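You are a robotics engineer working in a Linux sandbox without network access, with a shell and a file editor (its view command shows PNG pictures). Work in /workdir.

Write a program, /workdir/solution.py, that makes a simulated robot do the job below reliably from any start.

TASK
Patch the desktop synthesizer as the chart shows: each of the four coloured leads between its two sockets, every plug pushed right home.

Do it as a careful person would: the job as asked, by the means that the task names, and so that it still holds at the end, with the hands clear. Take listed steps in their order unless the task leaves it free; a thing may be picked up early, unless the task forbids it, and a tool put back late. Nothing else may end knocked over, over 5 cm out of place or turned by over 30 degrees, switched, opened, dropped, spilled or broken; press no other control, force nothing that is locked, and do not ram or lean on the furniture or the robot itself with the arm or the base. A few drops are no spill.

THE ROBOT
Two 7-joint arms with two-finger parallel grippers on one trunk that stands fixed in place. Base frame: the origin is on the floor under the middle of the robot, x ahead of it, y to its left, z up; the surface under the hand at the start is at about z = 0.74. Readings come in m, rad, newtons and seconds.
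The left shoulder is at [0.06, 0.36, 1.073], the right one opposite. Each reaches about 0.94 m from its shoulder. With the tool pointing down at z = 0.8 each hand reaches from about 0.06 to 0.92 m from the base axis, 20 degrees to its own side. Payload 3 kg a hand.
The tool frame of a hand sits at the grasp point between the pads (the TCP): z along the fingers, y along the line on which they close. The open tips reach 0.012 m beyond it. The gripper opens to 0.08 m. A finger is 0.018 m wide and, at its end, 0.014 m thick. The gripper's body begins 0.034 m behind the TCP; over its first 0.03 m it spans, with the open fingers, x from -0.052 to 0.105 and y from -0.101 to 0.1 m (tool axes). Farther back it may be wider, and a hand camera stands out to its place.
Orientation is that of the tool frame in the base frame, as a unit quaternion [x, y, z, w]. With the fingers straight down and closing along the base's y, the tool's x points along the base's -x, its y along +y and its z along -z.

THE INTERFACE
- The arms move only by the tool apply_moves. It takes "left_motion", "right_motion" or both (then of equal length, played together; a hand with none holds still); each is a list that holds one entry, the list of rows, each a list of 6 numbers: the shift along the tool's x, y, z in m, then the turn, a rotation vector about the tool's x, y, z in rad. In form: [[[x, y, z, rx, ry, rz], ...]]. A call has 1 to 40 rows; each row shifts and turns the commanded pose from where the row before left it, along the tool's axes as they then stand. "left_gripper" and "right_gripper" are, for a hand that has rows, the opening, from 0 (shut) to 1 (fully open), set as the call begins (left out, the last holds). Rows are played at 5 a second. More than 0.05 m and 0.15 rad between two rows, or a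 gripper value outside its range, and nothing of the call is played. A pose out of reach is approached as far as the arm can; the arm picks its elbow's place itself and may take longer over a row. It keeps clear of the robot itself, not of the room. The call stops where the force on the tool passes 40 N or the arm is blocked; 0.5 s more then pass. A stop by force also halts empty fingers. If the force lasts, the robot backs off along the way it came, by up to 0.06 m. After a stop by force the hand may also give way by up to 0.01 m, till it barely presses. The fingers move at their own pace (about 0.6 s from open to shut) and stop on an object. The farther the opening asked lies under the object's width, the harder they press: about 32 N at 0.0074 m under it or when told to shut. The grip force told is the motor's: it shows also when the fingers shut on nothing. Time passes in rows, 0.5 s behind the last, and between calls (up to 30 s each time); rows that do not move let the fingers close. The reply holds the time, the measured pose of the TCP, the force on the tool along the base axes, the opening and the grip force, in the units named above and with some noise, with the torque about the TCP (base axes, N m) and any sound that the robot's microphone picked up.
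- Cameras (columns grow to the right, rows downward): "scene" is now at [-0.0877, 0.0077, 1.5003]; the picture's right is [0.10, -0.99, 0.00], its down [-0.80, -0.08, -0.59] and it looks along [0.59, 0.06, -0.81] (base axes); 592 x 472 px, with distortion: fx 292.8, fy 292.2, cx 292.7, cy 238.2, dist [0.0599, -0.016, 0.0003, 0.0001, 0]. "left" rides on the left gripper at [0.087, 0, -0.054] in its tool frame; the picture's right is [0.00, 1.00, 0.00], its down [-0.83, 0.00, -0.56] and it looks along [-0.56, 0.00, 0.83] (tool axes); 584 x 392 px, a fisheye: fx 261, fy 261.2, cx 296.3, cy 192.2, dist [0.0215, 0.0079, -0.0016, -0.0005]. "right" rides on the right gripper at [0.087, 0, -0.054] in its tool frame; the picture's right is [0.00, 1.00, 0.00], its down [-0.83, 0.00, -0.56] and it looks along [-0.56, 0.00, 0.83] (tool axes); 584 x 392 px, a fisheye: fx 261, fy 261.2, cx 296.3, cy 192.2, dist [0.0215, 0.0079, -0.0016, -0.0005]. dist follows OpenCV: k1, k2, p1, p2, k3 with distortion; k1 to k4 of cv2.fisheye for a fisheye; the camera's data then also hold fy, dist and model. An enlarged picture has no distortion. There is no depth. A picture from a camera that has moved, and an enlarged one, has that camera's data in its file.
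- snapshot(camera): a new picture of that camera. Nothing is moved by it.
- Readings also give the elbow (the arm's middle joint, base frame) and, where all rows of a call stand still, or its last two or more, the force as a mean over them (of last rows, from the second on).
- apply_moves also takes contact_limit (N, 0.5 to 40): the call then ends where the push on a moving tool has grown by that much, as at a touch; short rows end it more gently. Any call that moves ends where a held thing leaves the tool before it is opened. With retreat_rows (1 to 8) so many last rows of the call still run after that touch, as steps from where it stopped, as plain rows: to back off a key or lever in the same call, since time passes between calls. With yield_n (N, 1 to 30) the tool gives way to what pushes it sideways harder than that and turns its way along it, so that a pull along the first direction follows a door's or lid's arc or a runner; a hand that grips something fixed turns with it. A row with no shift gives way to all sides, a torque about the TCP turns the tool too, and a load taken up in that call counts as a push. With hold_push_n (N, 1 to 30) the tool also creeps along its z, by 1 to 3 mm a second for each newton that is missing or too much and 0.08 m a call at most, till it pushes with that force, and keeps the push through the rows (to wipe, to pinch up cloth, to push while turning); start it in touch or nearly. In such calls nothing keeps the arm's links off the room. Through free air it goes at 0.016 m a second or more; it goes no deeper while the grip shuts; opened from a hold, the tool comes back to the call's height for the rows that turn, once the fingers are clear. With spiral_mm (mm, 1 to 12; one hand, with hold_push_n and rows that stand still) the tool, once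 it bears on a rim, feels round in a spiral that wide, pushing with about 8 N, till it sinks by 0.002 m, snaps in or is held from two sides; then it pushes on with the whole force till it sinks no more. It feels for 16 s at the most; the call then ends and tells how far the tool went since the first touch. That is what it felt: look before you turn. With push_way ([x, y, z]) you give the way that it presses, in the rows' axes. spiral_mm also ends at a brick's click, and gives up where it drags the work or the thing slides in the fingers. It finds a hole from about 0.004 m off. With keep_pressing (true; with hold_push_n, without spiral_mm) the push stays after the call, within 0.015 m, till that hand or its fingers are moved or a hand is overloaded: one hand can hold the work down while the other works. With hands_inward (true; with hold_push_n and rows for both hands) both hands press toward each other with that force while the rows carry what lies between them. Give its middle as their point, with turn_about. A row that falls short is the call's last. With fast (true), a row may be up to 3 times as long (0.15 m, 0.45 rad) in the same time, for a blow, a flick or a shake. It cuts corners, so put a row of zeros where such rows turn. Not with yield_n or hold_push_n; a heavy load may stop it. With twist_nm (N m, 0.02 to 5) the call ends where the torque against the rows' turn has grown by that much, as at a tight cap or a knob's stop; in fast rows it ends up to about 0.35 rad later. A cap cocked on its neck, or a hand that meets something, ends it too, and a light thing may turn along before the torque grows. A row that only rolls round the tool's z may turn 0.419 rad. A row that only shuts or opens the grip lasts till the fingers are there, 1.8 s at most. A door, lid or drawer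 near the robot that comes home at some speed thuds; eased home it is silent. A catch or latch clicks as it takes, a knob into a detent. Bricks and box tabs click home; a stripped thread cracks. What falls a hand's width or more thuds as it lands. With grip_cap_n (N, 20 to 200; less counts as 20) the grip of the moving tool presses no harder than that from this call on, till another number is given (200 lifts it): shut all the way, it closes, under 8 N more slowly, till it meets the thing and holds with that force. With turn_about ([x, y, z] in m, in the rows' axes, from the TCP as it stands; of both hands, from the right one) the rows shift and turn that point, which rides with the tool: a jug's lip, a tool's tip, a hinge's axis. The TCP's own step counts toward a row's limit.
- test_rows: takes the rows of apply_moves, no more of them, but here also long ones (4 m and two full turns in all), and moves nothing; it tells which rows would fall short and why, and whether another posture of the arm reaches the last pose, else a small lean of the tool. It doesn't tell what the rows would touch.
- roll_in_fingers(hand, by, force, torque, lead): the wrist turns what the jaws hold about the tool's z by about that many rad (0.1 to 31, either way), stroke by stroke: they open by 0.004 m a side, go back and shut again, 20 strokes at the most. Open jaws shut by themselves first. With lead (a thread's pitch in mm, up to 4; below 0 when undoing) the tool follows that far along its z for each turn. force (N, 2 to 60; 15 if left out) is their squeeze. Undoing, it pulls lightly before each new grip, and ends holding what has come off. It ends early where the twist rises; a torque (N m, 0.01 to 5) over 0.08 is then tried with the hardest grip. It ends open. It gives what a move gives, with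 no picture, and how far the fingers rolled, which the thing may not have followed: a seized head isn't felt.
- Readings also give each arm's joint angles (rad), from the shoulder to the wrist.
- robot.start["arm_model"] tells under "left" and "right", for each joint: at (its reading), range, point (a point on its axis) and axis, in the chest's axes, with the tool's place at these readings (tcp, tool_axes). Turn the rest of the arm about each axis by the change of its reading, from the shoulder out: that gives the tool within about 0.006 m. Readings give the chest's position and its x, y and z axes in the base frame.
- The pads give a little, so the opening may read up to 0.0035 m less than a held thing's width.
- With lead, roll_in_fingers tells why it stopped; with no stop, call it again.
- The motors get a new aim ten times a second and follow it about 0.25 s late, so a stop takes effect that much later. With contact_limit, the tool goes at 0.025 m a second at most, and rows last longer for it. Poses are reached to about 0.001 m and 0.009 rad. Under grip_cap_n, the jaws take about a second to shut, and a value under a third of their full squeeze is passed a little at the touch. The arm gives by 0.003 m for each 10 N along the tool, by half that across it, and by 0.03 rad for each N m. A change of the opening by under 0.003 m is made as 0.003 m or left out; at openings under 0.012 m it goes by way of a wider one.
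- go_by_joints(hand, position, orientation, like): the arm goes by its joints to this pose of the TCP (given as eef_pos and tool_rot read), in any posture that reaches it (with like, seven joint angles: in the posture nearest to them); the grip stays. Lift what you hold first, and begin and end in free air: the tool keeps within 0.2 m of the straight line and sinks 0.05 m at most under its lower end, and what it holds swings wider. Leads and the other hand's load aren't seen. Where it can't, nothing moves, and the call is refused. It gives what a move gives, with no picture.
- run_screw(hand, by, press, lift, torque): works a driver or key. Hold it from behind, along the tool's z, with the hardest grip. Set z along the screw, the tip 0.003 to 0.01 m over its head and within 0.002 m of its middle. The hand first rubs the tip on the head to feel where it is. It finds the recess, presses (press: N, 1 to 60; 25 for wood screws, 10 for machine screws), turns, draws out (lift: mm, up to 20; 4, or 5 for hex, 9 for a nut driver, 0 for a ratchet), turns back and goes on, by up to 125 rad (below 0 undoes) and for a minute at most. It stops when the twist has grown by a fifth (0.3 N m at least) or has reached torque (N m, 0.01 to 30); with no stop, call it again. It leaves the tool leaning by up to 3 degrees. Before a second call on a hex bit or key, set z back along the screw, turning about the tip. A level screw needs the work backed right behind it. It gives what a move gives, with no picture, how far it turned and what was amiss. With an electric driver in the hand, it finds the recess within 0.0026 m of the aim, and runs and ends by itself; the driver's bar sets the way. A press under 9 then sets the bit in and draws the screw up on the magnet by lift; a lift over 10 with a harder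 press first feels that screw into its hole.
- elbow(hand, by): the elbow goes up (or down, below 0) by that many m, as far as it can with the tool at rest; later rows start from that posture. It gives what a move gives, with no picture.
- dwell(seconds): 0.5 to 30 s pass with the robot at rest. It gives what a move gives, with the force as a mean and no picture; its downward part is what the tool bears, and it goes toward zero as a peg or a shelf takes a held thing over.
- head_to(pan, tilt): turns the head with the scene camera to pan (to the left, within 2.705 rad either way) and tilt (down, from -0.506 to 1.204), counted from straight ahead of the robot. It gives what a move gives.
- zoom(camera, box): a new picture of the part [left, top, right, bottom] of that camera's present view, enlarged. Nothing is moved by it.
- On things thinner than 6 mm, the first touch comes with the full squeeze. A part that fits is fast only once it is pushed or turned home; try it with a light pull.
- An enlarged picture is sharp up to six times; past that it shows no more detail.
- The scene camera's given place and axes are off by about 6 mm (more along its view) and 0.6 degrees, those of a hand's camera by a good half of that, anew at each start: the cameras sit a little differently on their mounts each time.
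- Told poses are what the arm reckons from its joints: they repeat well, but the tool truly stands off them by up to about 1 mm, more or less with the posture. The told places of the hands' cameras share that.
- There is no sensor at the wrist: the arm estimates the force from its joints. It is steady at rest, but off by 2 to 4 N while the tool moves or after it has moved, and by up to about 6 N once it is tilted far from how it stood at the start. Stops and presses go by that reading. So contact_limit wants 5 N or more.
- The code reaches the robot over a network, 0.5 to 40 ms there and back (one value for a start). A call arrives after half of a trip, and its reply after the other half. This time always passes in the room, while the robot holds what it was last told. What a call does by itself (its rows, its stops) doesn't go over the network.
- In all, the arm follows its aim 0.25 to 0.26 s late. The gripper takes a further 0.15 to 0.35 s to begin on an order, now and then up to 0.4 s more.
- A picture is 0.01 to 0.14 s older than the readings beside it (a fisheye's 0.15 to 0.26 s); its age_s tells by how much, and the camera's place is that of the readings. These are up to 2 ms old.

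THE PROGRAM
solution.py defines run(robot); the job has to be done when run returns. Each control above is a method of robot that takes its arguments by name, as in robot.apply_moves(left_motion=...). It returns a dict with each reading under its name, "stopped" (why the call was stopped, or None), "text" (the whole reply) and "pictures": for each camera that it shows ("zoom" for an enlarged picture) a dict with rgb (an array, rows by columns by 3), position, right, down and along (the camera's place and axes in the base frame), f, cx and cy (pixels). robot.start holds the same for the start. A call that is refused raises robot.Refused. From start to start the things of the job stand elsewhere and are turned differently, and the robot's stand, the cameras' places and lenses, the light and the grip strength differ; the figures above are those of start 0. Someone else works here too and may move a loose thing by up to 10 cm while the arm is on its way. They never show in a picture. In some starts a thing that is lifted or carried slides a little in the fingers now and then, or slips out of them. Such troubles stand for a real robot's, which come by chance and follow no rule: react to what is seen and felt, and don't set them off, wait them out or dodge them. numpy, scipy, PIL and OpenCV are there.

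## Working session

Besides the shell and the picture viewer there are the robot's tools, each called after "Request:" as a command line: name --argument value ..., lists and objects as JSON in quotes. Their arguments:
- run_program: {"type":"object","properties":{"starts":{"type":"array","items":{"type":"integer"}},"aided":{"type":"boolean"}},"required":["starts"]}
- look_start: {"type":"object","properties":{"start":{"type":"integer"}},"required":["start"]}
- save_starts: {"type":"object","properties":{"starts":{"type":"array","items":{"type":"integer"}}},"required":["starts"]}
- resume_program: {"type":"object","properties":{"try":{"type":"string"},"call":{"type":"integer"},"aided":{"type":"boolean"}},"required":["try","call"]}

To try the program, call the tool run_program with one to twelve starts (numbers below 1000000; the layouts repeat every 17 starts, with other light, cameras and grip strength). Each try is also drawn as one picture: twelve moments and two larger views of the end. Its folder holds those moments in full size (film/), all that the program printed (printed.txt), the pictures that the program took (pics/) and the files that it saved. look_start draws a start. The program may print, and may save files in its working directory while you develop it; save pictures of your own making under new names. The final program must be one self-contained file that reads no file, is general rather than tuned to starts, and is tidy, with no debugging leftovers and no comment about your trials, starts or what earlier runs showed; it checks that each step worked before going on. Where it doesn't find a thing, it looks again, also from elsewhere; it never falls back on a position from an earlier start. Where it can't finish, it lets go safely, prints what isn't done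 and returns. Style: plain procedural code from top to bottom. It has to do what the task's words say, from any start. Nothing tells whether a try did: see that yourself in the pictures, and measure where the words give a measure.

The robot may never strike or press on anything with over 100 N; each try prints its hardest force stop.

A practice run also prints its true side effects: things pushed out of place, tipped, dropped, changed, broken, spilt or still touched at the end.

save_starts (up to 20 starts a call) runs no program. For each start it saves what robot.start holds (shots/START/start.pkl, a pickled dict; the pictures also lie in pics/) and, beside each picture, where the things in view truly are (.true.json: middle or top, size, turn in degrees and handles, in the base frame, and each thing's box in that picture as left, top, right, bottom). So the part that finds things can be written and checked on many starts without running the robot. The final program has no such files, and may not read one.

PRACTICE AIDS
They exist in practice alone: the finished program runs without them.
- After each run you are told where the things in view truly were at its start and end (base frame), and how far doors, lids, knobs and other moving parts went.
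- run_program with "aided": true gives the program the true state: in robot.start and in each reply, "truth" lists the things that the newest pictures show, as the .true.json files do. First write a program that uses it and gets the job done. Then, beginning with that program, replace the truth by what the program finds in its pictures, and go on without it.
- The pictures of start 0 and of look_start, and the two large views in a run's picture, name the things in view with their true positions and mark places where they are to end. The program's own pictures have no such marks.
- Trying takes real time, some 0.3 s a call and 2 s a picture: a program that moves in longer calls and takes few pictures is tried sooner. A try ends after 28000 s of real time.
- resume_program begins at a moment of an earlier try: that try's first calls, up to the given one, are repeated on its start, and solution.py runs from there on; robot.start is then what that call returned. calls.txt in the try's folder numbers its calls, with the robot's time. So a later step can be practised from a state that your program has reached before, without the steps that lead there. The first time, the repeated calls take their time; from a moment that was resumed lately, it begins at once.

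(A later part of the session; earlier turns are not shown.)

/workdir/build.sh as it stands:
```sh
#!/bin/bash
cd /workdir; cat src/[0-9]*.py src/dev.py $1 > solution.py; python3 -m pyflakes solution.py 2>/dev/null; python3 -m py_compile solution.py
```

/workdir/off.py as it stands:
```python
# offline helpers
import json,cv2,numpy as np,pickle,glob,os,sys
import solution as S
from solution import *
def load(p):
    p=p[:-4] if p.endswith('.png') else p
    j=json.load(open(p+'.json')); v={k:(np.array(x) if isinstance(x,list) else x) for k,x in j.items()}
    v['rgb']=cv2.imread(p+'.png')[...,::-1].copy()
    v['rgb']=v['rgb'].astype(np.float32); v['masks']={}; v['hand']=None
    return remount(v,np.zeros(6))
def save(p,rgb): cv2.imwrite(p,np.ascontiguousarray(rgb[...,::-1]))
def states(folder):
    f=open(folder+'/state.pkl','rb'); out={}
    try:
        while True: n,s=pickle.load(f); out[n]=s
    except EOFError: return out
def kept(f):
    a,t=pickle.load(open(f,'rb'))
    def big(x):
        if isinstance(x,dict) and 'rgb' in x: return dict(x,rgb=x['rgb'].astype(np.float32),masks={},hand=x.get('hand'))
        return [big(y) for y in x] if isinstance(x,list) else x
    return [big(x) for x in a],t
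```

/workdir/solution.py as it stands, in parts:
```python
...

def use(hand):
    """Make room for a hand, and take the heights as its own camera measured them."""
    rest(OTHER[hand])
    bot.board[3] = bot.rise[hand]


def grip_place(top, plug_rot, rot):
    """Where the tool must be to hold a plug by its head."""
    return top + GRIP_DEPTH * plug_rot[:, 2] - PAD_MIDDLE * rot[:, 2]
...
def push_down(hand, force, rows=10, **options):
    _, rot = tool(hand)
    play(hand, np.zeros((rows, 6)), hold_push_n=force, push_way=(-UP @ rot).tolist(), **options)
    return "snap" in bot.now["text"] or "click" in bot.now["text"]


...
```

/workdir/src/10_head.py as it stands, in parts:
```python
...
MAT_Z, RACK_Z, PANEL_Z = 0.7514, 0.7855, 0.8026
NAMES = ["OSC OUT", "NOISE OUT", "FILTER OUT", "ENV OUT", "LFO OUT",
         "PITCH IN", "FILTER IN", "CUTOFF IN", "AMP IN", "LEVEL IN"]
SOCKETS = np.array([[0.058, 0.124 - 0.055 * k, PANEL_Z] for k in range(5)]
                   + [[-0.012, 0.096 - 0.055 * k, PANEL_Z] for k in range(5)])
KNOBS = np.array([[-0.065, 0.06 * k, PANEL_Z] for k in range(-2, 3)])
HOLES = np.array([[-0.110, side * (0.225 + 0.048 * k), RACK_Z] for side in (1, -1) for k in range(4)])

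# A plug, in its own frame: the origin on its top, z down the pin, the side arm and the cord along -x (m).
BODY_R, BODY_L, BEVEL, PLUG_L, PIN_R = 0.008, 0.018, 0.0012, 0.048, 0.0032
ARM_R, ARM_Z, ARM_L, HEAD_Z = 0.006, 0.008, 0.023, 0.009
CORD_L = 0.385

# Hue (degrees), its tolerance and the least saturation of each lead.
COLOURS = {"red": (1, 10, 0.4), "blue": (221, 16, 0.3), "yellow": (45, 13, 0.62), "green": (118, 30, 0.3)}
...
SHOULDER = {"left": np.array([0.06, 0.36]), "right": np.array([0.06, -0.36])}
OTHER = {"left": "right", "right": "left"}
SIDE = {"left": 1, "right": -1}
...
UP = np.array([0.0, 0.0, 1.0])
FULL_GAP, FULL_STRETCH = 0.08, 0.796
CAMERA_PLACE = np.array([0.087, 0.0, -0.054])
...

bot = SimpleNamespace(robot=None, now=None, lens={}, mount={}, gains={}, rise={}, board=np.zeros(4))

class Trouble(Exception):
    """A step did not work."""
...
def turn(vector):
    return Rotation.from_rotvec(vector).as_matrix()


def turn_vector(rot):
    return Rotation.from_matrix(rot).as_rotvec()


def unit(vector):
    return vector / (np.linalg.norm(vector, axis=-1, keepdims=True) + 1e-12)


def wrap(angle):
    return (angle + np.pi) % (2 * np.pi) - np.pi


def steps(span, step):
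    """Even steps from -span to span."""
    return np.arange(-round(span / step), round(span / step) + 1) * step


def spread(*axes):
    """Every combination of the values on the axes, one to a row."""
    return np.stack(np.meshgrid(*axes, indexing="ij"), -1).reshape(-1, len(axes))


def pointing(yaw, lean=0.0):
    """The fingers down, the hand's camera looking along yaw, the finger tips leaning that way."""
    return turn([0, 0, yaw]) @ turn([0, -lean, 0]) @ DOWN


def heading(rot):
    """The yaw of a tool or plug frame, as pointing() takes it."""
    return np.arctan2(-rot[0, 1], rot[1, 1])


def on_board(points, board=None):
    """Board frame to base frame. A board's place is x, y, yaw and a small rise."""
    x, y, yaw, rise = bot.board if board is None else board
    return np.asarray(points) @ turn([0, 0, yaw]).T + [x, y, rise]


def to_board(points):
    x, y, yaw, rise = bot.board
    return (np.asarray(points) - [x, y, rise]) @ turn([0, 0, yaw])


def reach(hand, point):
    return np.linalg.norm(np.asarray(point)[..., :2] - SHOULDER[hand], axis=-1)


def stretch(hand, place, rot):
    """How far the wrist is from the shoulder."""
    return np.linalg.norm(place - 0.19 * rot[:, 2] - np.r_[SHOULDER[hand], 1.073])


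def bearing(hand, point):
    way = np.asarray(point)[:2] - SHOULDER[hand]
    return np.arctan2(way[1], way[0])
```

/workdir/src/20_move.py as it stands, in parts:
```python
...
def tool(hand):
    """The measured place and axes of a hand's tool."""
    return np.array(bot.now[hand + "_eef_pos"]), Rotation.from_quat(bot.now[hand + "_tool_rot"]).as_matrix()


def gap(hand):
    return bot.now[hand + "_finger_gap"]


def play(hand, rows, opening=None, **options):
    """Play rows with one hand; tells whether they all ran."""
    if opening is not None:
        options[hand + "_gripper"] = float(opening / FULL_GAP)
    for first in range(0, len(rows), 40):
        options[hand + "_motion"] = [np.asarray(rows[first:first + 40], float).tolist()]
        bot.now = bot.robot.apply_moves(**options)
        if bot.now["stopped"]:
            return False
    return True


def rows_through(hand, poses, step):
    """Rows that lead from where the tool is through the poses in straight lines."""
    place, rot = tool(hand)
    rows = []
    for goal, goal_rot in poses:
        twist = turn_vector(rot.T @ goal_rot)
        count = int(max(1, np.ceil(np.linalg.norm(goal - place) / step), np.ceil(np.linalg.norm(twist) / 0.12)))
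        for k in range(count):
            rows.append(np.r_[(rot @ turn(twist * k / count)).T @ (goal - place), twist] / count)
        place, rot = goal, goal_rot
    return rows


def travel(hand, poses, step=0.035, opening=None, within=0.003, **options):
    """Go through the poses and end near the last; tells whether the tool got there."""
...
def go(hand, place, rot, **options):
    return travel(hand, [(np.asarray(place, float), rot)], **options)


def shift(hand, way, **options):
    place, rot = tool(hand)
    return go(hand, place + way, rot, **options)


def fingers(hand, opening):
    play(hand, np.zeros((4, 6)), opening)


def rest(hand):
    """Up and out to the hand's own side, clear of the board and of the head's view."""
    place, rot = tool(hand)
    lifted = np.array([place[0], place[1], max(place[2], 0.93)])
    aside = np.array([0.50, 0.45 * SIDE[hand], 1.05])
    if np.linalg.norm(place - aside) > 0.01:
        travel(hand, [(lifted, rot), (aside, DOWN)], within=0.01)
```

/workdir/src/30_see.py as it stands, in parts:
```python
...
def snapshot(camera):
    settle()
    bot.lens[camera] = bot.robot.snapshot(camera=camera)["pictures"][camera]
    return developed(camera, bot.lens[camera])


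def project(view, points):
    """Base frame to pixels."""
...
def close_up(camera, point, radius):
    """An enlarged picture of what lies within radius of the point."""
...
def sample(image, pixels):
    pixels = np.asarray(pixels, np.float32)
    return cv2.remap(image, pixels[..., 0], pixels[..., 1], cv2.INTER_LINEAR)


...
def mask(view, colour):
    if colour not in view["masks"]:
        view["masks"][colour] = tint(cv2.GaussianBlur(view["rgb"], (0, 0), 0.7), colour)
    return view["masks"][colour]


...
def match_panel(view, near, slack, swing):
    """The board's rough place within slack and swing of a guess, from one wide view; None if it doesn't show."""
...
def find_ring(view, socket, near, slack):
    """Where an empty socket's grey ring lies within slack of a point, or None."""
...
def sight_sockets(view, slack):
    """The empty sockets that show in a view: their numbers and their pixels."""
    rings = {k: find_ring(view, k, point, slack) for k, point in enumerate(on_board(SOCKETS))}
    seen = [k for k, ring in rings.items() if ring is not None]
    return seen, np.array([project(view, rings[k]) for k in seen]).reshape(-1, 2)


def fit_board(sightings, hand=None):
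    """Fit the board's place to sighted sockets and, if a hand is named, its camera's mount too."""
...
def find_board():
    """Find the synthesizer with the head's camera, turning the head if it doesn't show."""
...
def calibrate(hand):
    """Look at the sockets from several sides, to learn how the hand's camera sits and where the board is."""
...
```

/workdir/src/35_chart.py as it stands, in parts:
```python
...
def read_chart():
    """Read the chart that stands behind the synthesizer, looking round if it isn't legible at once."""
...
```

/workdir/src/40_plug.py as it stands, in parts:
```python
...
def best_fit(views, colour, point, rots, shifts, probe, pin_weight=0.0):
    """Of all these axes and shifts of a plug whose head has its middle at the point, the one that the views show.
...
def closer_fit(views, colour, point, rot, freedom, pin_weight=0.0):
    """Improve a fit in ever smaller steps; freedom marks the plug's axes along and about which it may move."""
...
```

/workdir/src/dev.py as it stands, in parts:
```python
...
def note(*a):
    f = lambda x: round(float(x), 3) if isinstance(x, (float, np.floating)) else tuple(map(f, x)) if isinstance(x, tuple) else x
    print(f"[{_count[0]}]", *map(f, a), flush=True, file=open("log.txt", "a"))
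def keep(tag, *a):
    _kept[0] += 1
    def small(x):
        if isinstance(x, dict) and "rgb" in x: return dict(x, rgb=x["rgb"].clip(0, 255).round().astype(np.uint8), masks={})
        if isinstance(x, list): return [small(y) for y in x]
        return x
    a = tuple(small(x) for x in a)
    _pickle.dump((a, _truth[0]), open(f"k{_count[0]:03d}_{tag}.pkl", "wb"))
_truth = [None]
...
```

```bash
cd /workdir && cp -r src src_v1 && python3 - <<'E'
p='/workdir/src/10_head.py'; s=open(p).read()
s=s.replace('''KNOBS = np.array''','''HOLES = np.array([[-0.110, side * (0.225 + 0.048 * k), RACK_Z] for k in range(4) for side in (1, -1)])
PLACES = np.vstack([SOCKETS, HOLES])
KNOBS = np.array''',1)
s=s.replace('''HOLES = np.array([[-0.110, side * (0.225 + 0.048 * k), RACK_Z] for side in (1, -1) for k in range(4)])
''','')
s=s.replace("CORD_L = 0.385\n","TIP_Z, HANG_L = PLUG_L - HEAD_Z, 0.40\n")
s=s.replace("rise={}, board=np.zeros(4))","rise={}, board=np.zeros(4),\n                      patch={}, standing={}, home=set())")
s=s.replace('''def bearing(hand, point):
    way = np.asarray(point)[:2] - SHOULDER[hand]
    return np.arctan2(way[1], way[0])
''','''def bearing(hand, point):
    way = np.asarray(point)[:2] - SHOULDER[hand]
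    return np.arctan2(way[1], way[0])


def wrist_angle(hand, point, yaw):
    """The last joint's angle, roughly, with the tool at this point and yaw."""
    middle = np.mean(WRIST_RANGE)
    return middle + wrap(bearing(hand, point) - yaw - middle)


def nearer_hand(point):
    return min(SIDE, key=lambda hand: reach(hand, point))
''')
s=s.replace("FULL_GAP, FULL_STRETCH = 0.08, 0.796","FULL_GAP, FULL_STRETCH, WRIST_RANGE = 0.08, 0.796, (-3.5, 1.95)")
open(p,'w').write(s)
p='/workdir/src/20_move.py'; s=open(p).read()
s=s.replace('''        twist = turn_vector(rot.T @ goal_rot)
        count = int(max(1, np.ceil(np.linalg.norm(goal - place) / step), np.ceil(np.linalg.norm(twist) / 0.12)))
        for k in range(count):
            rows.append(np.r_[(rot @ turn(twist * k / count)).T @ (goal - place), twist] / count)
        place, rot = goal, goal_rot
    return rows
''','''        swing = wrist_angle(hand, place, heading(rot)) - wrist_angle(hand, goal, heading(goal_rot))
        swing += wrap(bearing(hand, goal) - bearing(hand, place))
        tilt = turn_vector(rot.T @ turn(-swing * UP) @ goal_rot)
        count = int(np.ceil(max(1, np.linalg.norm(goal - place) / step, (abs(swing) + np.linalg.norm(tilt)) / 0.12)))
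        rots = [turn(swing * share * UP) @ rot @ turn(tilt * share) for share in np.linspace(0, 1, count + 1)]
        rows += [np.r_[(goal - place) @ before / count, turn_vector(before.T @ after)]
                 for before, after in zip(rots, rots[1:])]
        place, rot = goal, goal_rot
    return rows
''')
s=s.replace('''def play(''','''def holds(hand):
    return 0.006 < gap(hand) < 0.0175


def play(''',1)
s=s.replace('''def rest(hand):''','''def push_down(hand, force, rows, **options):
    """Press straight down; tells whether something was heard to snap in."""
    play(hand, np.zeros((rows, 6)), hold_push_n=force, push_way=(-UP @ tool(hand)[1]).tolist(), **options)
    return "snap" in bot.now["text"] or "click" in bot.now["text"]


def withdraw(hand):
    """Let go and rise straight up."""
    if bot.now[hand + "_ft_force"][2] > 10:
        push_down(hand, 5, rows=4)
    play(hand, np.outer([0.002, 0, 0, 0, 0.012, 0.016, 0.016], np.r_[UP @ tool(hand)[1], 0, 0, 0]), GRIP_GAP)


def approach(hand, place, rot, opening):
    """Go over everything on the board to a pose."""
    here, here_rot = tool(hand)
    over = lambda point: np.r_[point[:2], max(point[2], 0.865)]
    if not travel(hand, [(over(here), here_rot), (over(place), rot), (place, rot)], opening=opening):
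        raise Trouble(f"the {hand} hand did not get where it was sent")


def rest(hand):''',1)
s+='''def use(hand):
    """Make room for a hand, and take the heights as its own camera measured them."""
    if not holds(OTHER[hand]):
        rest(OTHER[hand])
    bot.board[3] = bot.rise[hand]


'''
open(p,'w').write(s)
p='/workdir/src/10_head.py'; s=open(p).read()
s=s.replace("FULL_GAP, FULL_STRETCH, WRIST_RANGE = 0.08, 0.796, (-3.5, 1.95)","FULL_GAP, GRIP_GAP, FULL_STRETCH, WRIST_RANGE = 0.08, 0.034, 0.796, (-3.5, 1.95)")
open(p,'w').write(s)
E
cat >> src/40_plug.py <<'E'
def standing_plug(views, colour, foot, sway):
    """A plug whose pin is in the hole at the foot point, at most sway off its axis.

    Gives its head's middle, its yaw and how far it stands proud, or None.
    """
    shifts = spread(steps(3 * sway, 0.002), steps(3 * sway, 0.002), np.arange(0, 0.027, 0.002))
    allowed = lambda shift: np.linalg.norm(shift[..., :2], axis=-1) <= sway * (1.5 + shift[..., 2] / 0.008)
    rots = [pointing(yaw) for yaw in steps(np.pi, np.pi / 12)[1:]]
    point, rot, _ = best_fit(views, colour, foot + HEAD_Z * UP, rots, shifts[allowed(shifts)], 0.0016)
    point, rot, score = closer_fit(views, colour, point, rot, [sway > 0, sway > 0, 1, 0, 0, 1])
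    off = point - foot - HEAD_Z * UP
    note("standing", colour, off * 1000, heading(rot), score)
    return (point, heading(rot), off[2]) if score > 0.3 and off[2] > -0.003 and allowed(0.8 * off) else None


def thickest(views, colour, points):
    """The point at which two or more views show a lump of the colour as thick as a plug's head, or None."""
    shares = []
    for view in views:
        blur = 0.004 * view["f"] / np.linalg.norm(points.mean(axis=0) - view["eye"])
        image = cv2.GaussianBlur(mask(view, colour), (0, 0), blur)
        shares.append(ndimage.map_coordinates(image, project(view, points).T[::-1], order=1))
    shares = np.sort(shares, axis=0)
    best = np.argmax(shares[-2] + 0.3 * shares.mean(axis=0))
    note("thickest", colour, to_board(points[best]), shares[:, best])
    return points[best] if shares[-2, best] > 0.5 else None


E
cat > src/45_look.py <<'E'
# ---------------------------------------------------------------- looking where the plugs are

def within_reach(hand, place, limit):
    return place - np.r_[unit(place[:2] - SHOULDER[hand]) * max(0, reach(hand, place) - limit), 0]


def look_at(hand, colour, place):
    """Look from two sides for a plug that stands in a socket or a rack's hole."""
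    use(hand)
    foot, views = on_board(PLACES[place]), []
    for swing in (0.45, -0.45):
        approach(hand, within_reach(hand, foot + 0.075 * UP, 0.78), pointing(bot.board[2] + swing), 0.06)
        views.append(close_up(hand, foot + 0.018 * UP, 0.045))
    keep("hole", views, colour, foot)
    return standing_plug(views, colour, foot, 0.002)


def survey_racks():
    """The holes of the racks in which a plug of each colour seems to stand."""
    found = {colour: [] for colour in COLOURS}
    for hand in SIDE:
        use(hand)
        approach(hand, on_board([-0.10, 0.297 * SIDE[hand], 0.92]), pointing(bot.board[2]), FULL_GAP)
        view = close_up(hand, on_board([-0.11, 0.297 * SIDE[hand], RACK_Z]), 0.13)
        keep("rack", view, hand, bot.board)
        for place in range(len(SOCKETS), len(PLACES)):
            foot = on_board(PLACES[place])
            for colour in COLOURS:
                if PLACES[place, 1] * SIDE[hand] > 0 and standing_plug([view], colour, foot, 0.002):
                    found[colour].append(place)
    return found


def take_stock(colour):
    """Look again where a lead's plugs stand."""
    follow_board()
    places = bot.patch[colour] + survey_racks()[colour]
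    plugs = {place: look_at(nearer_hand(on_board(PLACES[place])), colour, place) for place in places}
    bot.standing[colour] = [place for place in places if plugs[place]]
    bot.home -= {place for place in places if not plugs[place]}
    note("stock", colour, bot.standing[colour], bot.home)


def lying_plug(colour):
    """Where a plug that stands in no hole lies on the board, with the views that show it; None if none shows."""
    views = []
    for hand in SIDE:
        use(hand)
        for u, v, yaw in ((-0.10, 0.12, 0.0), (-0.04, 0.33, -0.5), (-0.10, 0.22, 0.6)):
            approach(hand, on_board([u, v * SIDE[hand], 1.0]), pointing(bot.board[2] + yaw * SIDE[hand], -0.2), FULL_GAP)
            views.append(snapshot(hand))
    points = spread(np.arange(-0.22, 0.2, 0.004), steps(0.46, 0.004), np.arange(MAT_Z - 0.004, PANEL_Z + 0.035, 0.006))
    points = points[(abs(points[:, 0]) > 0.1) | (abs(points[:, 1]) > 0.172) | (points[:, 2] > PANEL_Z)]
    for place in bot.standing[colour]:
        points = points[np.linalg.norm(points - PLACES[place] - HEAD_Z * UP, axis=1) > 0.028]
    keep("lying", views, colour, bot.board, bot.standing)
    return thickest(views, colour, on_board(points))


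def hanging_plug(hand, colour, near):
    """Look from two sides for a plug that hangs near a point: its head's middle and its axes, or None."""
    views = []
    for swing in (0.5, -0.5):
        yaw = bearing(hand, near) + swing
        go(hand, near + turn(yaw * UP) @ [-0.19, 0, 0.13], pointing(yaw, 0.45), opening=FULL_GAP, within=0.02)
        views.append(close_up(hand, near, 0.13))
    keep("hanging", views, colour, near)
    point = thickest(views, colour, near + spread(steps(0.11, 0.003), steps(0.11, 0.003), steps(0.06, 0.003)))
    if point is None:
        return None
    rots = [pointing(yaw, lean) @ turn(spin * UP)
            for yaw, lean, spin in spread(steps(np.pi, np.pi / 12)[1:], [0.6, 0.95, 1.3], steps(0.5, 0.5))]
    point, rot, _ = best_fit(views, colour, point, rots, spread(*[steps(0.006, 0.002)] * 3), 0.002, 0.7)
    for _ in range(2):
        point, rot, score = closer_fit(views, colour, point, rot, np.ones(6), 0.7)
    note("hanging", to_board(point), rot[:, 2], -rot[:, 0], score)
    return (point, rot) if score > 0.8 else None


E
cat > src/50_patch.py <<'E'
# ---------------------------------------------------------------- holding a plug
# A hold is the middle of the plug's head in the tool's frame, and the lean of the tool at which the pin is upright.

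CARRY_Z, GRIP_DEPTH, PAD_MIDDLE = 0.834, 0.006, 0.0065
LEANS = np.radians([0, 5, 10, 15, 20])


def easiest_yaw(hand, point, lean, wanted, swing):
    """The yaw nearest to the wanted one at which a hand reaches a point with this lean; None if there is none."""
    for yaw in sorted(wanted + steps(swing, 0.087), key=lambda yaw: abs(yaw - wanted)):
        if (stretch(hand, point, pointing(yaw, lean)) < FULL_STRETCH
                and WRIST_RANGE[0] < wrist_angle(hand, point, yaw) < WRIST_RANGE[1]):
            return yaw
    return None


def plan_move(hand, point, plug_yaw, socket):
    """The cost, lean and yaw with which a hand best takes a plug to a socket; None if it can't."""
    plans = []
    for lean in LEANS:
        here = easiest_yaw(hand, point, lean, plug_yaw, 0.53)
        there = easiest_yaw(hand, on_board(SOCKETS[socket]) + BODY_L * UP, lean, bot.board[2], 1.05)
        if here is not None and there is not None:
            plans.append((lean + abs(here - plug_yaw) + 0.3 * abs(there - bot.board[2]), lean, here))
    return min(plans, default=None)


def must_hold(hand):
    if not holds(hand):
        raise Trouble(f"the plug slipped out of the {hand} hand")


def grip(hand, point, plug_rot, lean):
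    """Come down along a plug's axis and shut the fingers on its head. Gives the hold."""
    rot = plug_rot @ turn([0, -lean, 0])
    place = point + (GRIP_DEPTH - HEAD_Z) * plug_rot[:, 2] - PAD_MIDDLE * rot[:, 2]
    approach(hand, place - 0.03 * plug_rot[:, 2], rot, GRIP_GAP)
    if not go(hand, place, rot, step=0.008, within=0.0008, contact_limit=10):
        raise Trouble("something is in the way of the fingers")
    fingers(hand, 0.0)
    if not 0.012 < gap(hand) < 0.0175:
        fingers(hand, GRIP_GAP)
        raise Trouble("the fingers did not close on the plug's head")
    place, rot = tool(hand)
    return (point - place) @ rot * [1, 0, 1], lean


def clear_sides(hand, point, yaw):
    """Pass the open fingers along both sides of a standing plug, to push away what lies against it."""
    rot = pointing(yaw)
    approach(hand, point + rot @ [0.03, 0, -0.04], rot, 0.028)
    go(hand, point + rot @ [0.03, 0, -0.006], rot, step=0.008, contact_limit=8)
    shift(hand, rot @ [-0.05, 0, 0], step=0.008, contact_limit=12)
    shift(hand, 0.04 * UP)


def pick(colour, place, socket):
    """Draw a plug out of where it stands, with a hand that can take it to the socket. Gives the hand and the hold."""
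    foot = on_board(PLACES[place])
    hand = max(SIDE, key=lambda hand: SIDE[hand] * PLACES[place, 1]) if place >= len(SOCKETS) else nearer_hand(foot)
    for attempt in range(3):
        plug = look_at(hand, colour, place)
        if plug is None:
            raise Trouble(f"no {colour} plug stands where one was seen")
        point, yaw, proud = plug
        plan = plan_move(hand, point, yaw, socket)
        note("plan", colour, NAMES[socket], hand, plan)
        if plan is None:
            hand = OTHER[hand]
            continue
        axis = unit(point - foot + 0.008 * UP) if proud > 0.005 else UP
        try:
            held = grip(hand, point, turn(np.cross(UP, axis)) @ pointing(plan[2]), plan[1])
        except Trouble as trouble:
            note("TROUBLE", trouble)
            shift(hand, 0.04 * UP)
            clear_sides(hand, point, yaw)
            continue
        bot.home.discard(place)
        bot.standing[colour].remove(place)
        shift(hand, (0.045 - proud) * axis, step=0.015)
        must_hold(hand)
        return hand, held
    raise Trouble(f"the {colour} plug cannot be taken")


def holding(hand, held):
    """The middle of the held plug's head and its axes in the base frame."""
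    place, rot = tool(hand)
    return place + rot @ held[0], rot @ turn([0, held[1], 0])


def tip(hand, held):
    point, rot = holding(hand, held)
    return point + TIP_Z * rot[:, 2]


def tip_at(held, point, yaw):
    """The tool's pose that puts the held plug's tip on the point, with the pin as upright as the hand may lean."""
    rot = pointing(yaw, np.clip(held[1], -0.6, 0.5))
    return point - rot @ (held[0] + TIP_Z * turn([0, held[1], 0])[:, 2]), rot


def socket_yaw(hand, held, socket):
    yaw = easiest_yaw(hand, on_board(SOCKETS[socket]) + BODY_L * UP, np.clip(held[1], -0.6, 0.5), bot.board[2], np.pi)
    if yaw is None:
        raise Trouble(f"the {hand} hand cannot reach {NAMES[socket]} as it holds the plug")
    return yaw


def carry(hand, held, socket):
    """Bring the held plug over a socket, by way of the strip between the two rows."""
    goal, yaw = SOCKETS[socket], socket_yaw(hand, held, socket)
    lane, side = max(goal[0], 0.02), np.clip(to_board(tip(hand, held))[1], -0.2, 0.2)
    place, rot = tool(hand)
    way = [(place + max(0, CARRY_Z - tip(hand, held)[2]) * UP, rot)]
    way += [tip_at(held, on_board([u, v, CARRY_Z]), yaw)
            for u, v in ((lane, side), (lane, goal[1] + 0.2 * side), goal[:2])]
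    arrived = travel(hand, way, step=0.025)
    must_hold(hand)
    if not arrived:
        raise Trouble(f"the plug did not get to {NAMES[socket]}")


# ---------------------------------------------------------------- plugging in

def watching_pose(hand, point, plug_yaw):
    """A pose from which a hand's camera sees a plug at this point and yaw from the side."""
    wanted = -1.13 * SIDE[hand]
    for yaw in sorted(steps(2.0, 0.087), key=lambda yaw: abs(yaw - wanted)):
        pose = point + turn(yaw * UP) @ [-0.17, 0, 0.09], pointing(yaw, 0.58)
        if abs(np.sin(yaw - plug_yaw)) > 0.75 and stretch(hand, *pose) < FULL_STRETCH:
            return pose
    raise Trouble(f"the {hand} hand cannot look at the plug from the side")


def two_views(hand, held, socket):
    """The held plug over its socket, through its own hand's camera and from the side through the other's."""
    view = snapshot(hand)
    seen, pixels = sight_sockets(view, 0.008)
    if seen:
        fit_board([(view, seen, pixels)])
    mouth, watcher = on_board(SOCKETS[socket]), OTHER[hand]
    go(watcher, *watching_pose(watcher, mouth + 0.035 * UP, heading(tool(hand)[1])), within=0.01,
       opening=None if holds(watcher) else 0.06)
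    own, side = (close_up(camera, tip(hand, held) + 0.012 * UP, 0.055) for camera in (hand, watcher))
    ring = find_ring(side, socket, mouth, 0.009)
    if ring is not None:
        side["eye"] = side["eye"] + mouth - ring
    keep("side", side, own, held, tool(hand), socket, bot.board, seen, ring)
    return own, side, bool(seen) or ring is not None


def measure_hold(hand, colour, held, views):
    """How the plug sits in the fingers now; it may have slid or turned."""
    point, rot = holding(hand, held)
    rots = [rot @ turn([0, pitch, 0]) for pitch in steps(0.6, 0.05)]
    shifts = spread(steps(0.011, 0.001), [0], steps(0.009, 0.001)) @ rot.T
    point, rot, _ = best_fit(views, colour, point, rots, shifts, 0.0012, 0.6)
    point, rot, score = closer_fit(views, colour, point, rot, [1, 1, 1, 0, 1, 0], 0.8)
    place, tool_rot = tool(hand)
    seen = (point - place) @ tool_rot, turn_vector(tool_rot.T @ rot)[1]
    note("hold", (seen[0] - held[0]) * 1000, np.degrees([held[1], seen[1]]), (tip(hand, seen) - tip(hand, held)) @ rot * 1000, score)
    return seen if score > 0.7 else held


def cord_across(views, mouth):
    """If a cord runs over a socket: its nearest point and the way to push it off. Else None."""
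    points = spread(steps(0.03, 0.0015), steps(0.03, 0.0015), np.arange(0.002, 0.026, 0.002))
    filled = np.max([np.min([sample(mask(view, colour), project(view, mouth + points[:, None]))[:, 0]
                             for view in views], axis=0) for colour in COLOURS], axis=0) > 0.5
    points = points[filled] * [1, 1, 0]
    away = np.linalg.norm(points, axis=1)
    if np.sum(away < BODY_R + 0.002) < 4:
        return None
    near = points[away < away.min() + 0.008]
    along = np.linalg.svd(near - near.mean(axis=0), full_matrices=False)[2][0]
    way = np.cross(UP, along)
    side = near.mean(axis=0) @ way
    way *= np.sign(side if abs(side) > 0.004 else points[away < 0.028].mean(axis=0) @ way) or 1
    note("cord", near.mean(axis=0) * 1000, way, len(near))
    return mouth + near.mean(axis=0), way


def sweep(hand, held, yaw, mouth, cord, way):
    """Push a cord aside with the held plug's pin."""
    first, last = cord - 0.011 * way, mouth + 0.03 * way
    go(hand, *tip_at(held, first + 0.012 * UP, yaw))
    travel(hand, [tip_at(held, point + 0.0015 * UP, yaw) for point in (first, last)], step=0.005, contact_limit=7)
    shift(hand, 0.025 * UP - 0.003 * way, step=0.01)


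def enter(hand, held, yaw, point):
    """Lower the pin onto a point; tells whether it found a hole there."""
    depth = lambda: point[2] - tip(hand, held)[2]
    go(hand, *tip_at(held, point + 0.004 * UP, yaw), step=0.012, within=0.0006, contact_limit=10)
    if not go(hand, *tip_at(held, point - 0.010 * UP, yaw), step=0.002, contact_limit=7) and depth() < 0.006:
        note("touched", depth() * 1000)
        push_down(hand, 9, rows=6, yield_n=3)
        note("eased", (tip(hand, held) - point) * 1000, bot.now[hand + "_ft_force"])
    must_hold(hand)
    if depth() < 0.006:
        shift(hand, (depth() + 0.004) * UP)
    return depth() > 0.006


def plug_in(hand, colour, held, socket):
    """Put the held plug, which is over its socket, in and push it home."""
    misses = 0
    for attempt in range(8):
        yaw = socket_yaw(hand, held, socket)
        go(hand, *tip_at(held, on_board(SOCKETS[socket]) + 0.013 * UP, yaw), step=0.012, contact_limit=10)
        *views, sighted = two_views(hand, held, socket)
        must_hold(hand)
        was, held, mouth = held, measure_hold(hand, colour, held, views), on_board(SOCKETS[socket])
        if abs(held[1] - was[1]) > 0.12:
            continue
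        cord = cord_across(views, mouth)
        if cord and attempt < 6:
            sweep(hand, held, yaw, mouth, *cord)
            continue
        if not sighted:
            raise Trouble(f"{NAMES[socket]} is not where it was")
        angles = np.arange(6 if misses else 0) * np.pi / 3
        spots = [mouth] + [mouth + 0.0022 * turn(angle * UP)[:, 0] for angle in angles]
        if not any(enter(hand, held, yaw, spot) for spot in spots):
            misses += 1
            continue
        snapped = held[1] < 0.39 and any(push_down(hand, 30, rows=14, yield_n=3) for _ in range(2))
        note("pushed", snapped, (tip(hand, held) - mouth) * 1000, bot.now[hand + "_ft_force"])
        if snapped or held[1] >= 0.39 or attempt > 3:
            withdraw(hand)
            bot.standing[colour].append(socket)
            view = close_up(hand, mouth + 0.012 * UP, 0.04)
            keep("seated", view, colour, mouth)
            plug = standing_plug([view], colour, mouth, 0)
            if snapped and plug and plug[2] < HOME_SLACK:
                bot.home.add(socket)
            return
        shift(hand, (mouth[2] + 0.013 - tip(hand, held)[2]) * UP, step=0.012)
        must_hold(hand)
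    raise Trouble(f"the {colour} plug does not go into {NAMES[socket]}")


def press_home(colour, socket):
    """Press on a plug that stands in its socket with the shut fingers; tells whether it is home then."""
    hand = nearer_hand(on_board(SOCKETS[socket]))
    for presses in (2, 1, 0):
        plug = look_at(hand, colour, socket)
        if plug is None:
            raise Trouble(f"the {colour} plug is not in {NAMES[socket]}")
        if not presses or (presses == 1 and plug[2] < HOME_SLACK):
            return plug[2] < HOME_SLACK
        top = on_board(SOCKETS[socket]) + (BODY_L + plug[2]) * UP
        yaw = bearing(hand, top)
        rot = pointing(yaw, next((lean for lean in LEANS if stretch(hand, top, pointing(yaw, lean)) < FULL_STRETCH), 0))
        approach(hand, top + 0.008 * UP - 0.012 * rot[:, 2], rot, 0.0)
        shift(hand, -0.012 * UP, step=0.003, contact_limit=7)
        push_down(hand, 30, rows=16)
        withdraw(hand)


# ---------------------------------------------------------------- fetching a plug that lies loose

def hoisted(hand, point, yaw):
    """A high pose, leaning away from the shoulder so that the arm reaches it."""
    away = bearing(hand, point)
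    return point, pointing(away, 0.45) @ turn((away - yaw) * UP)


def hoist(hand, lying, spot):
    """Raise the held end of a lead over its lying plug until that hangs free, and bring it to the spot."""
    yaw, height = bot.board[2], spot[2] + HANG_L
    above = within_reach(hand, np.r_[lying[:2] - 0.05 * turn(yaw * UP)[:2, 0], height], 0.72)
    shift(hand, max(0, 0.93 - tool(hand)[0][2]) * UP, step=0.02)
    raised = (go(hand, *hoisted(hand, np.r_[above[:2], 1.0], yaw), step=0.02, within=0.02)
              and go(hand, *hoisted(hand, above, yaw), within=0.02, contact_limit=12))
    must_hold(hand)
    if not raised:
        raise Trouble("the lead is caught")


def take_hanging(holder, colour, spot, socket):
    """Turn the hanging plug to the free hand, which takes it by the head. Gives that hand's hold."""
    hand, yaw = OTHER[holder], heading(tool(holder)[1])
    offset = 0.08 * turn(yaw * UP)[:, 0] - HANG_L * UP
    bot.board[3] = bot.rise[hand]
    for _ in range(5):
        go(holder, *hoisted(holder, within_reach(holder, spot - offset, 0.72), yaw), step=0.015, within=0.02)
        bot.now = bot.robot.dwell(seconds=10)
        must_hold(holder)
        plug = hanging_plug(hand, colour, tool(holder)[0] + offset)
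        if plug is None:
            yaw, offset = yaw + 0.6, turn(0.6 * UP) @ offset
            continue
        point, rot = plug
        offset = point - tool(holder)[0]
        swing = wrap(bearing(hand, spot) - np.arctan2(rot[1, 2], rot[0, 2]))
        if abs(swing) < 0.7 and np.linalg.norm(point - spot) < 0.1 and point[2] > spot[2] - 0.025:
            plan = plan_move(hand, spot, bot.board[2], socket)
            try:
                return grip(hand, point, rot, plan[1] if plan else LEANS[-1])
            except Trouble as trouble:
                note("TROUBLE", trouble)
                shift(hand, -0.06 * rot[:, 2])
                continue
        angle = wrist_angle(holder, spot - offset, yaw + swing)
        swing += angle - np.clip(angle, *WRIST_RANGE)
        yaw, offset = yaw + swing, turn(swing * UP) @ offset
    raise Trouble(f"the hanging {colour} plug cannot be taken")


def rescue(colour):
    """Patch a lead of which one plug lies loose: lifted by the other plug it hangs, and the free hand can take it."""
    first, second = bot.patch[colour]
    lying = lying_plug(colour)
    place = bot.standing[colour][0]
    holder, held = pick(colour, place, first)
    hand = OTHER[holder]
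    spot = on_board([-0.09, 0.5 * SOCKETS[second, 1], 0.93])
    try:
        hoist(holder, on_board(PLACES[place]) if lying is None else lying, spot)
        other_held = take_hanging(holder, colour, spot, second)
        beside, rot = watching_pose(holder, on_board(SOCKETS[second]) + 0.035 * UP, socket_yaw(hand, other_held, second))
        shift(holder, -0.1 * UP)
        go(holder, beside + 0.18 * UP, rot, step=0.025, within=0.02)
        carry(hand, other_held, second)
        plug_in(hand, colour, other_held, second)
    except Trouble as trouble:
        note("TROUBLE", trouble)
        let_go(hand)
    must_hold(holder)
    use(holder)
    carry(holder, held, first)
    plug_in(holder, colour, held, first)


# ---------------------------------------------------------------- the job

def let_go(hand):
    """Set down what a hand holds and take the hand away."""
    if holds(hand):
        place, rot = tool(hand)
        go(hand, np.r_[place[:2], 0.93], pointing(heading(rot)), within=0.02) if place[2] > 0.93 else None
        shift(hand, -0.17 * UP, contact_limit=7)
    withdraw(hand)
    rest(hand)


def patch_end(colour, socket, may_rescue):
    """Get a plug of this colour home in the socket, from wherever the lead's plugs are."""
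    for _ in range(10):
        standing = bot.standing[colour]
        if socket in bot.home or (len(standing) < 2 and not may_rescue):
            return
        try:
            if len(standing) == 1:
                rescue(colour)
            elif not standing:
                return
            elif socket in standing and press_home(colour, socket):
                bot.home.add(socket)
            else:
                source = socket if socket in standing else max(set(standing) - bot.home)
                hand, held = pick(colour, source, socket)
                carry(hand, held, socket)
                plug_in(hand, colour, held, socket)
        except Trouble as trouble:
            note("TROUBLE", trouble)
            for hand in SIDE:
                let_go(hand)
            keep("top", close_up("scene", on_board([0, 0, PANEL_Z]), 0.45))
            note("lies", [(to_board(t["centre"]), t["tilt"]) for t in _truth[0] or [] if t["name"] == colour + " angled plug"])
            take_stock(colour)


E
cat > src/90_run.py <<'E'
def patch_all():
    colours = sorted(COLOURS, key=lambda colour: min(bot.standing[colour], default=0))
    for end, may_rescue in ((0, True), (1, False), (1, True), (0, True)):
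        for colour in colours:
            patch_end(colour, bot.patch[colour][end], may_rescue)
    for hand in SIDE:
        rest(hand)
    keep("top", close_up("scene", on_board([0, 0, PANEL_Z]), 0.45))
    note("home", bot.home)


def run(robot):
    bot.robot, bot.now = robot, robot.start
    bot.lens = dict(robot.start["pictures"])
    bot.mount = {camera: np.zeros(6) for camera in bot.lens}
    bot.gains = {camera: np.ones(3) for camera in bot.lens}
    find_board()
    bot.patch = read_chart()
    for hand in SIDE:
        calibrate(hand)
        rest(hand)
    follow_board()
    bot.standing = survey_racks()
    note("racks", bot.standing)
    patch_all()


E
python3 - <<'E'
p='/workdir/src/30_see.py'; s=open(p).read()
s+='''def follow_board():
    """Look whether the board is still where it was, and measure its place anew if it is not."""
    for hand in SIDE:
        rest(hand)
    bot.now = bot.robot.head_to(pan=0.0, tilt=0.72)
    board = match_panel(snapshot("scene"), bot.board, 0.13, 0.35)
    if board is not None and (np.linalg.norm(board[:2] - bot.board[:2]) > 0.028 or abs(board[2] - bot.board[2]) > 0.06):
        bot.board = board
        calibrate(nearer_hand(board))


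'''
open(p,'w').write(s)
p='/workdir/src/10_head.py'; s=open(p).read()
s=s.replace("TIP_Z, HANG_L = PLUG_L - HEAD_Z, 0.40","TIP_Z, HANG_L, HOME_SLACK = PLUG_L - HEAD_Z, 0.40, 0.0014")
open(p,'w').write(s)
E
./build.sh; cat > t.py <<'E'
from off import *
import time
S.note=print
bot.now={'right_eef_pos':[0.6,-0.1,1.3],'right_tool_rot':Rotation.from_matrix(pointing(0,0.3)).as_quat()}
for y in (0.5,-1.5,-2.3,2.5,3.5):
    p,r=tool('right'); g=(np.array([0.5,-0.2,1.0]),pointing(y,0.1))
    rows=rows_through('right',[g],0.03)
    for row in rows: p=p+r@row[:3]; r=r@turn(row[3:])
    print(y,len(rows),p,np.linalg.norm(turn_vector(r.T@g[1])),np.sum(rows,axis=0)[5],max(np.linalg.norm(x[3:]) for x in rows))
for f in sorted(glob.glob('runs/020_start[36]/k*_side.pkl')+glob.glob('runs/020_start13/k*_side.pkl')):
    (side,own,colour,held,(tp,tr),g,socket,board),truth=kept(f)
    bot.board=board; mouth=on_board(SOCKETS[socket])
    ring=find_ring(side,socket,mouth,0.008); side['eye']=side['eye']+mouth-ring
    bot.now={'right_eef_pos':tp,'right_tool_rot':Rotation.from_matrix(tr).as_quat()}
    h=(held[0]+HEAD_Z*held[1][:,2],turn_vector(held[1])[1])
    print(f[9:-9],end=' ');t=time.time()
    measure_hold('right',colour,h,[own,side]); cord_across([own,side],mouth)
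print(time.time()-t)
E
python3 t.py
```

```text
0.5 12 [ 0.5 -0.2  1. ] 6.186869498890448e-17 -0.4892282990051658 0.0448759256147744
-1.5 15 [ 0.5 -0.2  1. ] 1.125707277147469e-16 1.4676726610283748 0.10088423863267082
-2.3 35 [ 0.5 -0.2  1. ] 5.660242619068007e-16 -3.897294334265228 0.11394850971018458
2.5 23 [ 0.5 -0.2  1. ] 2.4261887980288613e-16 -2.4461002824301565 0.1090425820789632
3.5 31 [ 0.5 -0.2  1. ] 3.508075389695028e-16 -3.4245306985463135 0.11308721184240363
start13/k067 hold [-0.243  1.     0.741] [-0.115 -1.117] [-0.911  1.     0.751] 1.1840261
start13/k098 hold [-0.75  0.5   2.01] [15.06  15.204] [-1.153  0.5    1.743] 1.2100043
start13/k130 hold [-0.474  0.75   0.476] [ 0.    -1.862] [-1.726  0.75   0.511] 1.1120155
start13/k163 hold [-1.061  0.25   2.106] [5.273 5.273] [-1.25  0.25  2.  ] 1.1626537
start13/k196 hold [-0.022 -0.5    1.364] [19.961 23.828] [ 2.059 -0.5    1.328] 1.0911973
start13/k229 hold [-0.749  1.     0.254] [0.278 1.281] [-0.072  1.     0.243] 1.0931079
start13/k261 hold [-0.279 -0.     1.512] [-0.177  3.69 ] [2.254 0.    1.58 ] 0.97057426
start13/k292 hold [0.248 1.5   1.001] [-0.141 -0.141] [0.25 1.5  1.  ] 1.1211629
cord [8.561 1.537 0.   ] [ 0.864  0.504 -0.   ] 41
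start3/k067 hold [-0.5   0.    0.75] [ 0.    -1.003] [-1.169  0.     0.765] 1.2702246
start3/k101 hold [-0.432  0.5    1.854] [10.098 10.098] [-0.75  0.5   1.75] 1.1607795
start3/k132 hold [-1.487  0.25   0.483] [ 0.    -1.003] [-2.16   0.25   0.515] 1.1985807
start3/k165 hold [-0.618  0.25   1.559] [4.929 4.929] [-0.75  0.25  1.5 ] 1.1527654
start3/k197 hold [ 0.025 -0.25   1.613] [19.865 22.73 ] [ 1.349 -0.25   1.546] 0.9971883
start3/k228 hold [-0.678 -0.     1.161] [-0.021  6.568] [ 3.669 -0.     1.333] 1.0126327
start3/k310 hold [-0.745  0.25   1.287] [-0.385  3.482] [1.809 0.25  1.328] 0.88642895
start3/k342 hold [-0.283 -0.25   0.219] [0.215 2.077] [ 0.976 -0.25   0.229] 1.1103107
cord [10.089  3.842  0.   ] [ 0.985  0.175 -0.   ] 73
start6/k067 hold [-0.997 -0.5    1.502] [0.115 0.115] [-1.  -0.5  1.5] 1.2924484
start6/k102 hold [-1.001  0.25   0.248] [-0.116 -0.116] [-1.    0.25  0.25] 1.1296961
start6/k134 hold [-0.998 -0.5    1.677] [15.06 15.49] [-1.117 -0.5    1.351] 1.1636748
start6/k168 hold [-0.746  0.25   0.754] [0.343 0.343] [-0.75  0.25  0.75] 1.2241321
start6/k200 hold [-0.016  0.     0.75 ] [-0.253  2.612] [1.899 0.    0.797] 0.89839226
start6/k232 hold [-0.178 -0.     2.271] [10.196 15.926] [3.099 0.    2.33 ] 1.0896947
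start6/k267 hold [0.001 0.25  0.5  ] [0.089 2.095] [1.347 0.25  0.524] 1.0044776
start6/k300 hold [-0.753 -0.25   1.99 ] [0.172 3.036] [ 1.092 -0.25   1.996] 0.9944798
cord [5.261 4.    0.   ] [ 0.617  0.787 -0.   ] 69
0.30460548400878906
```

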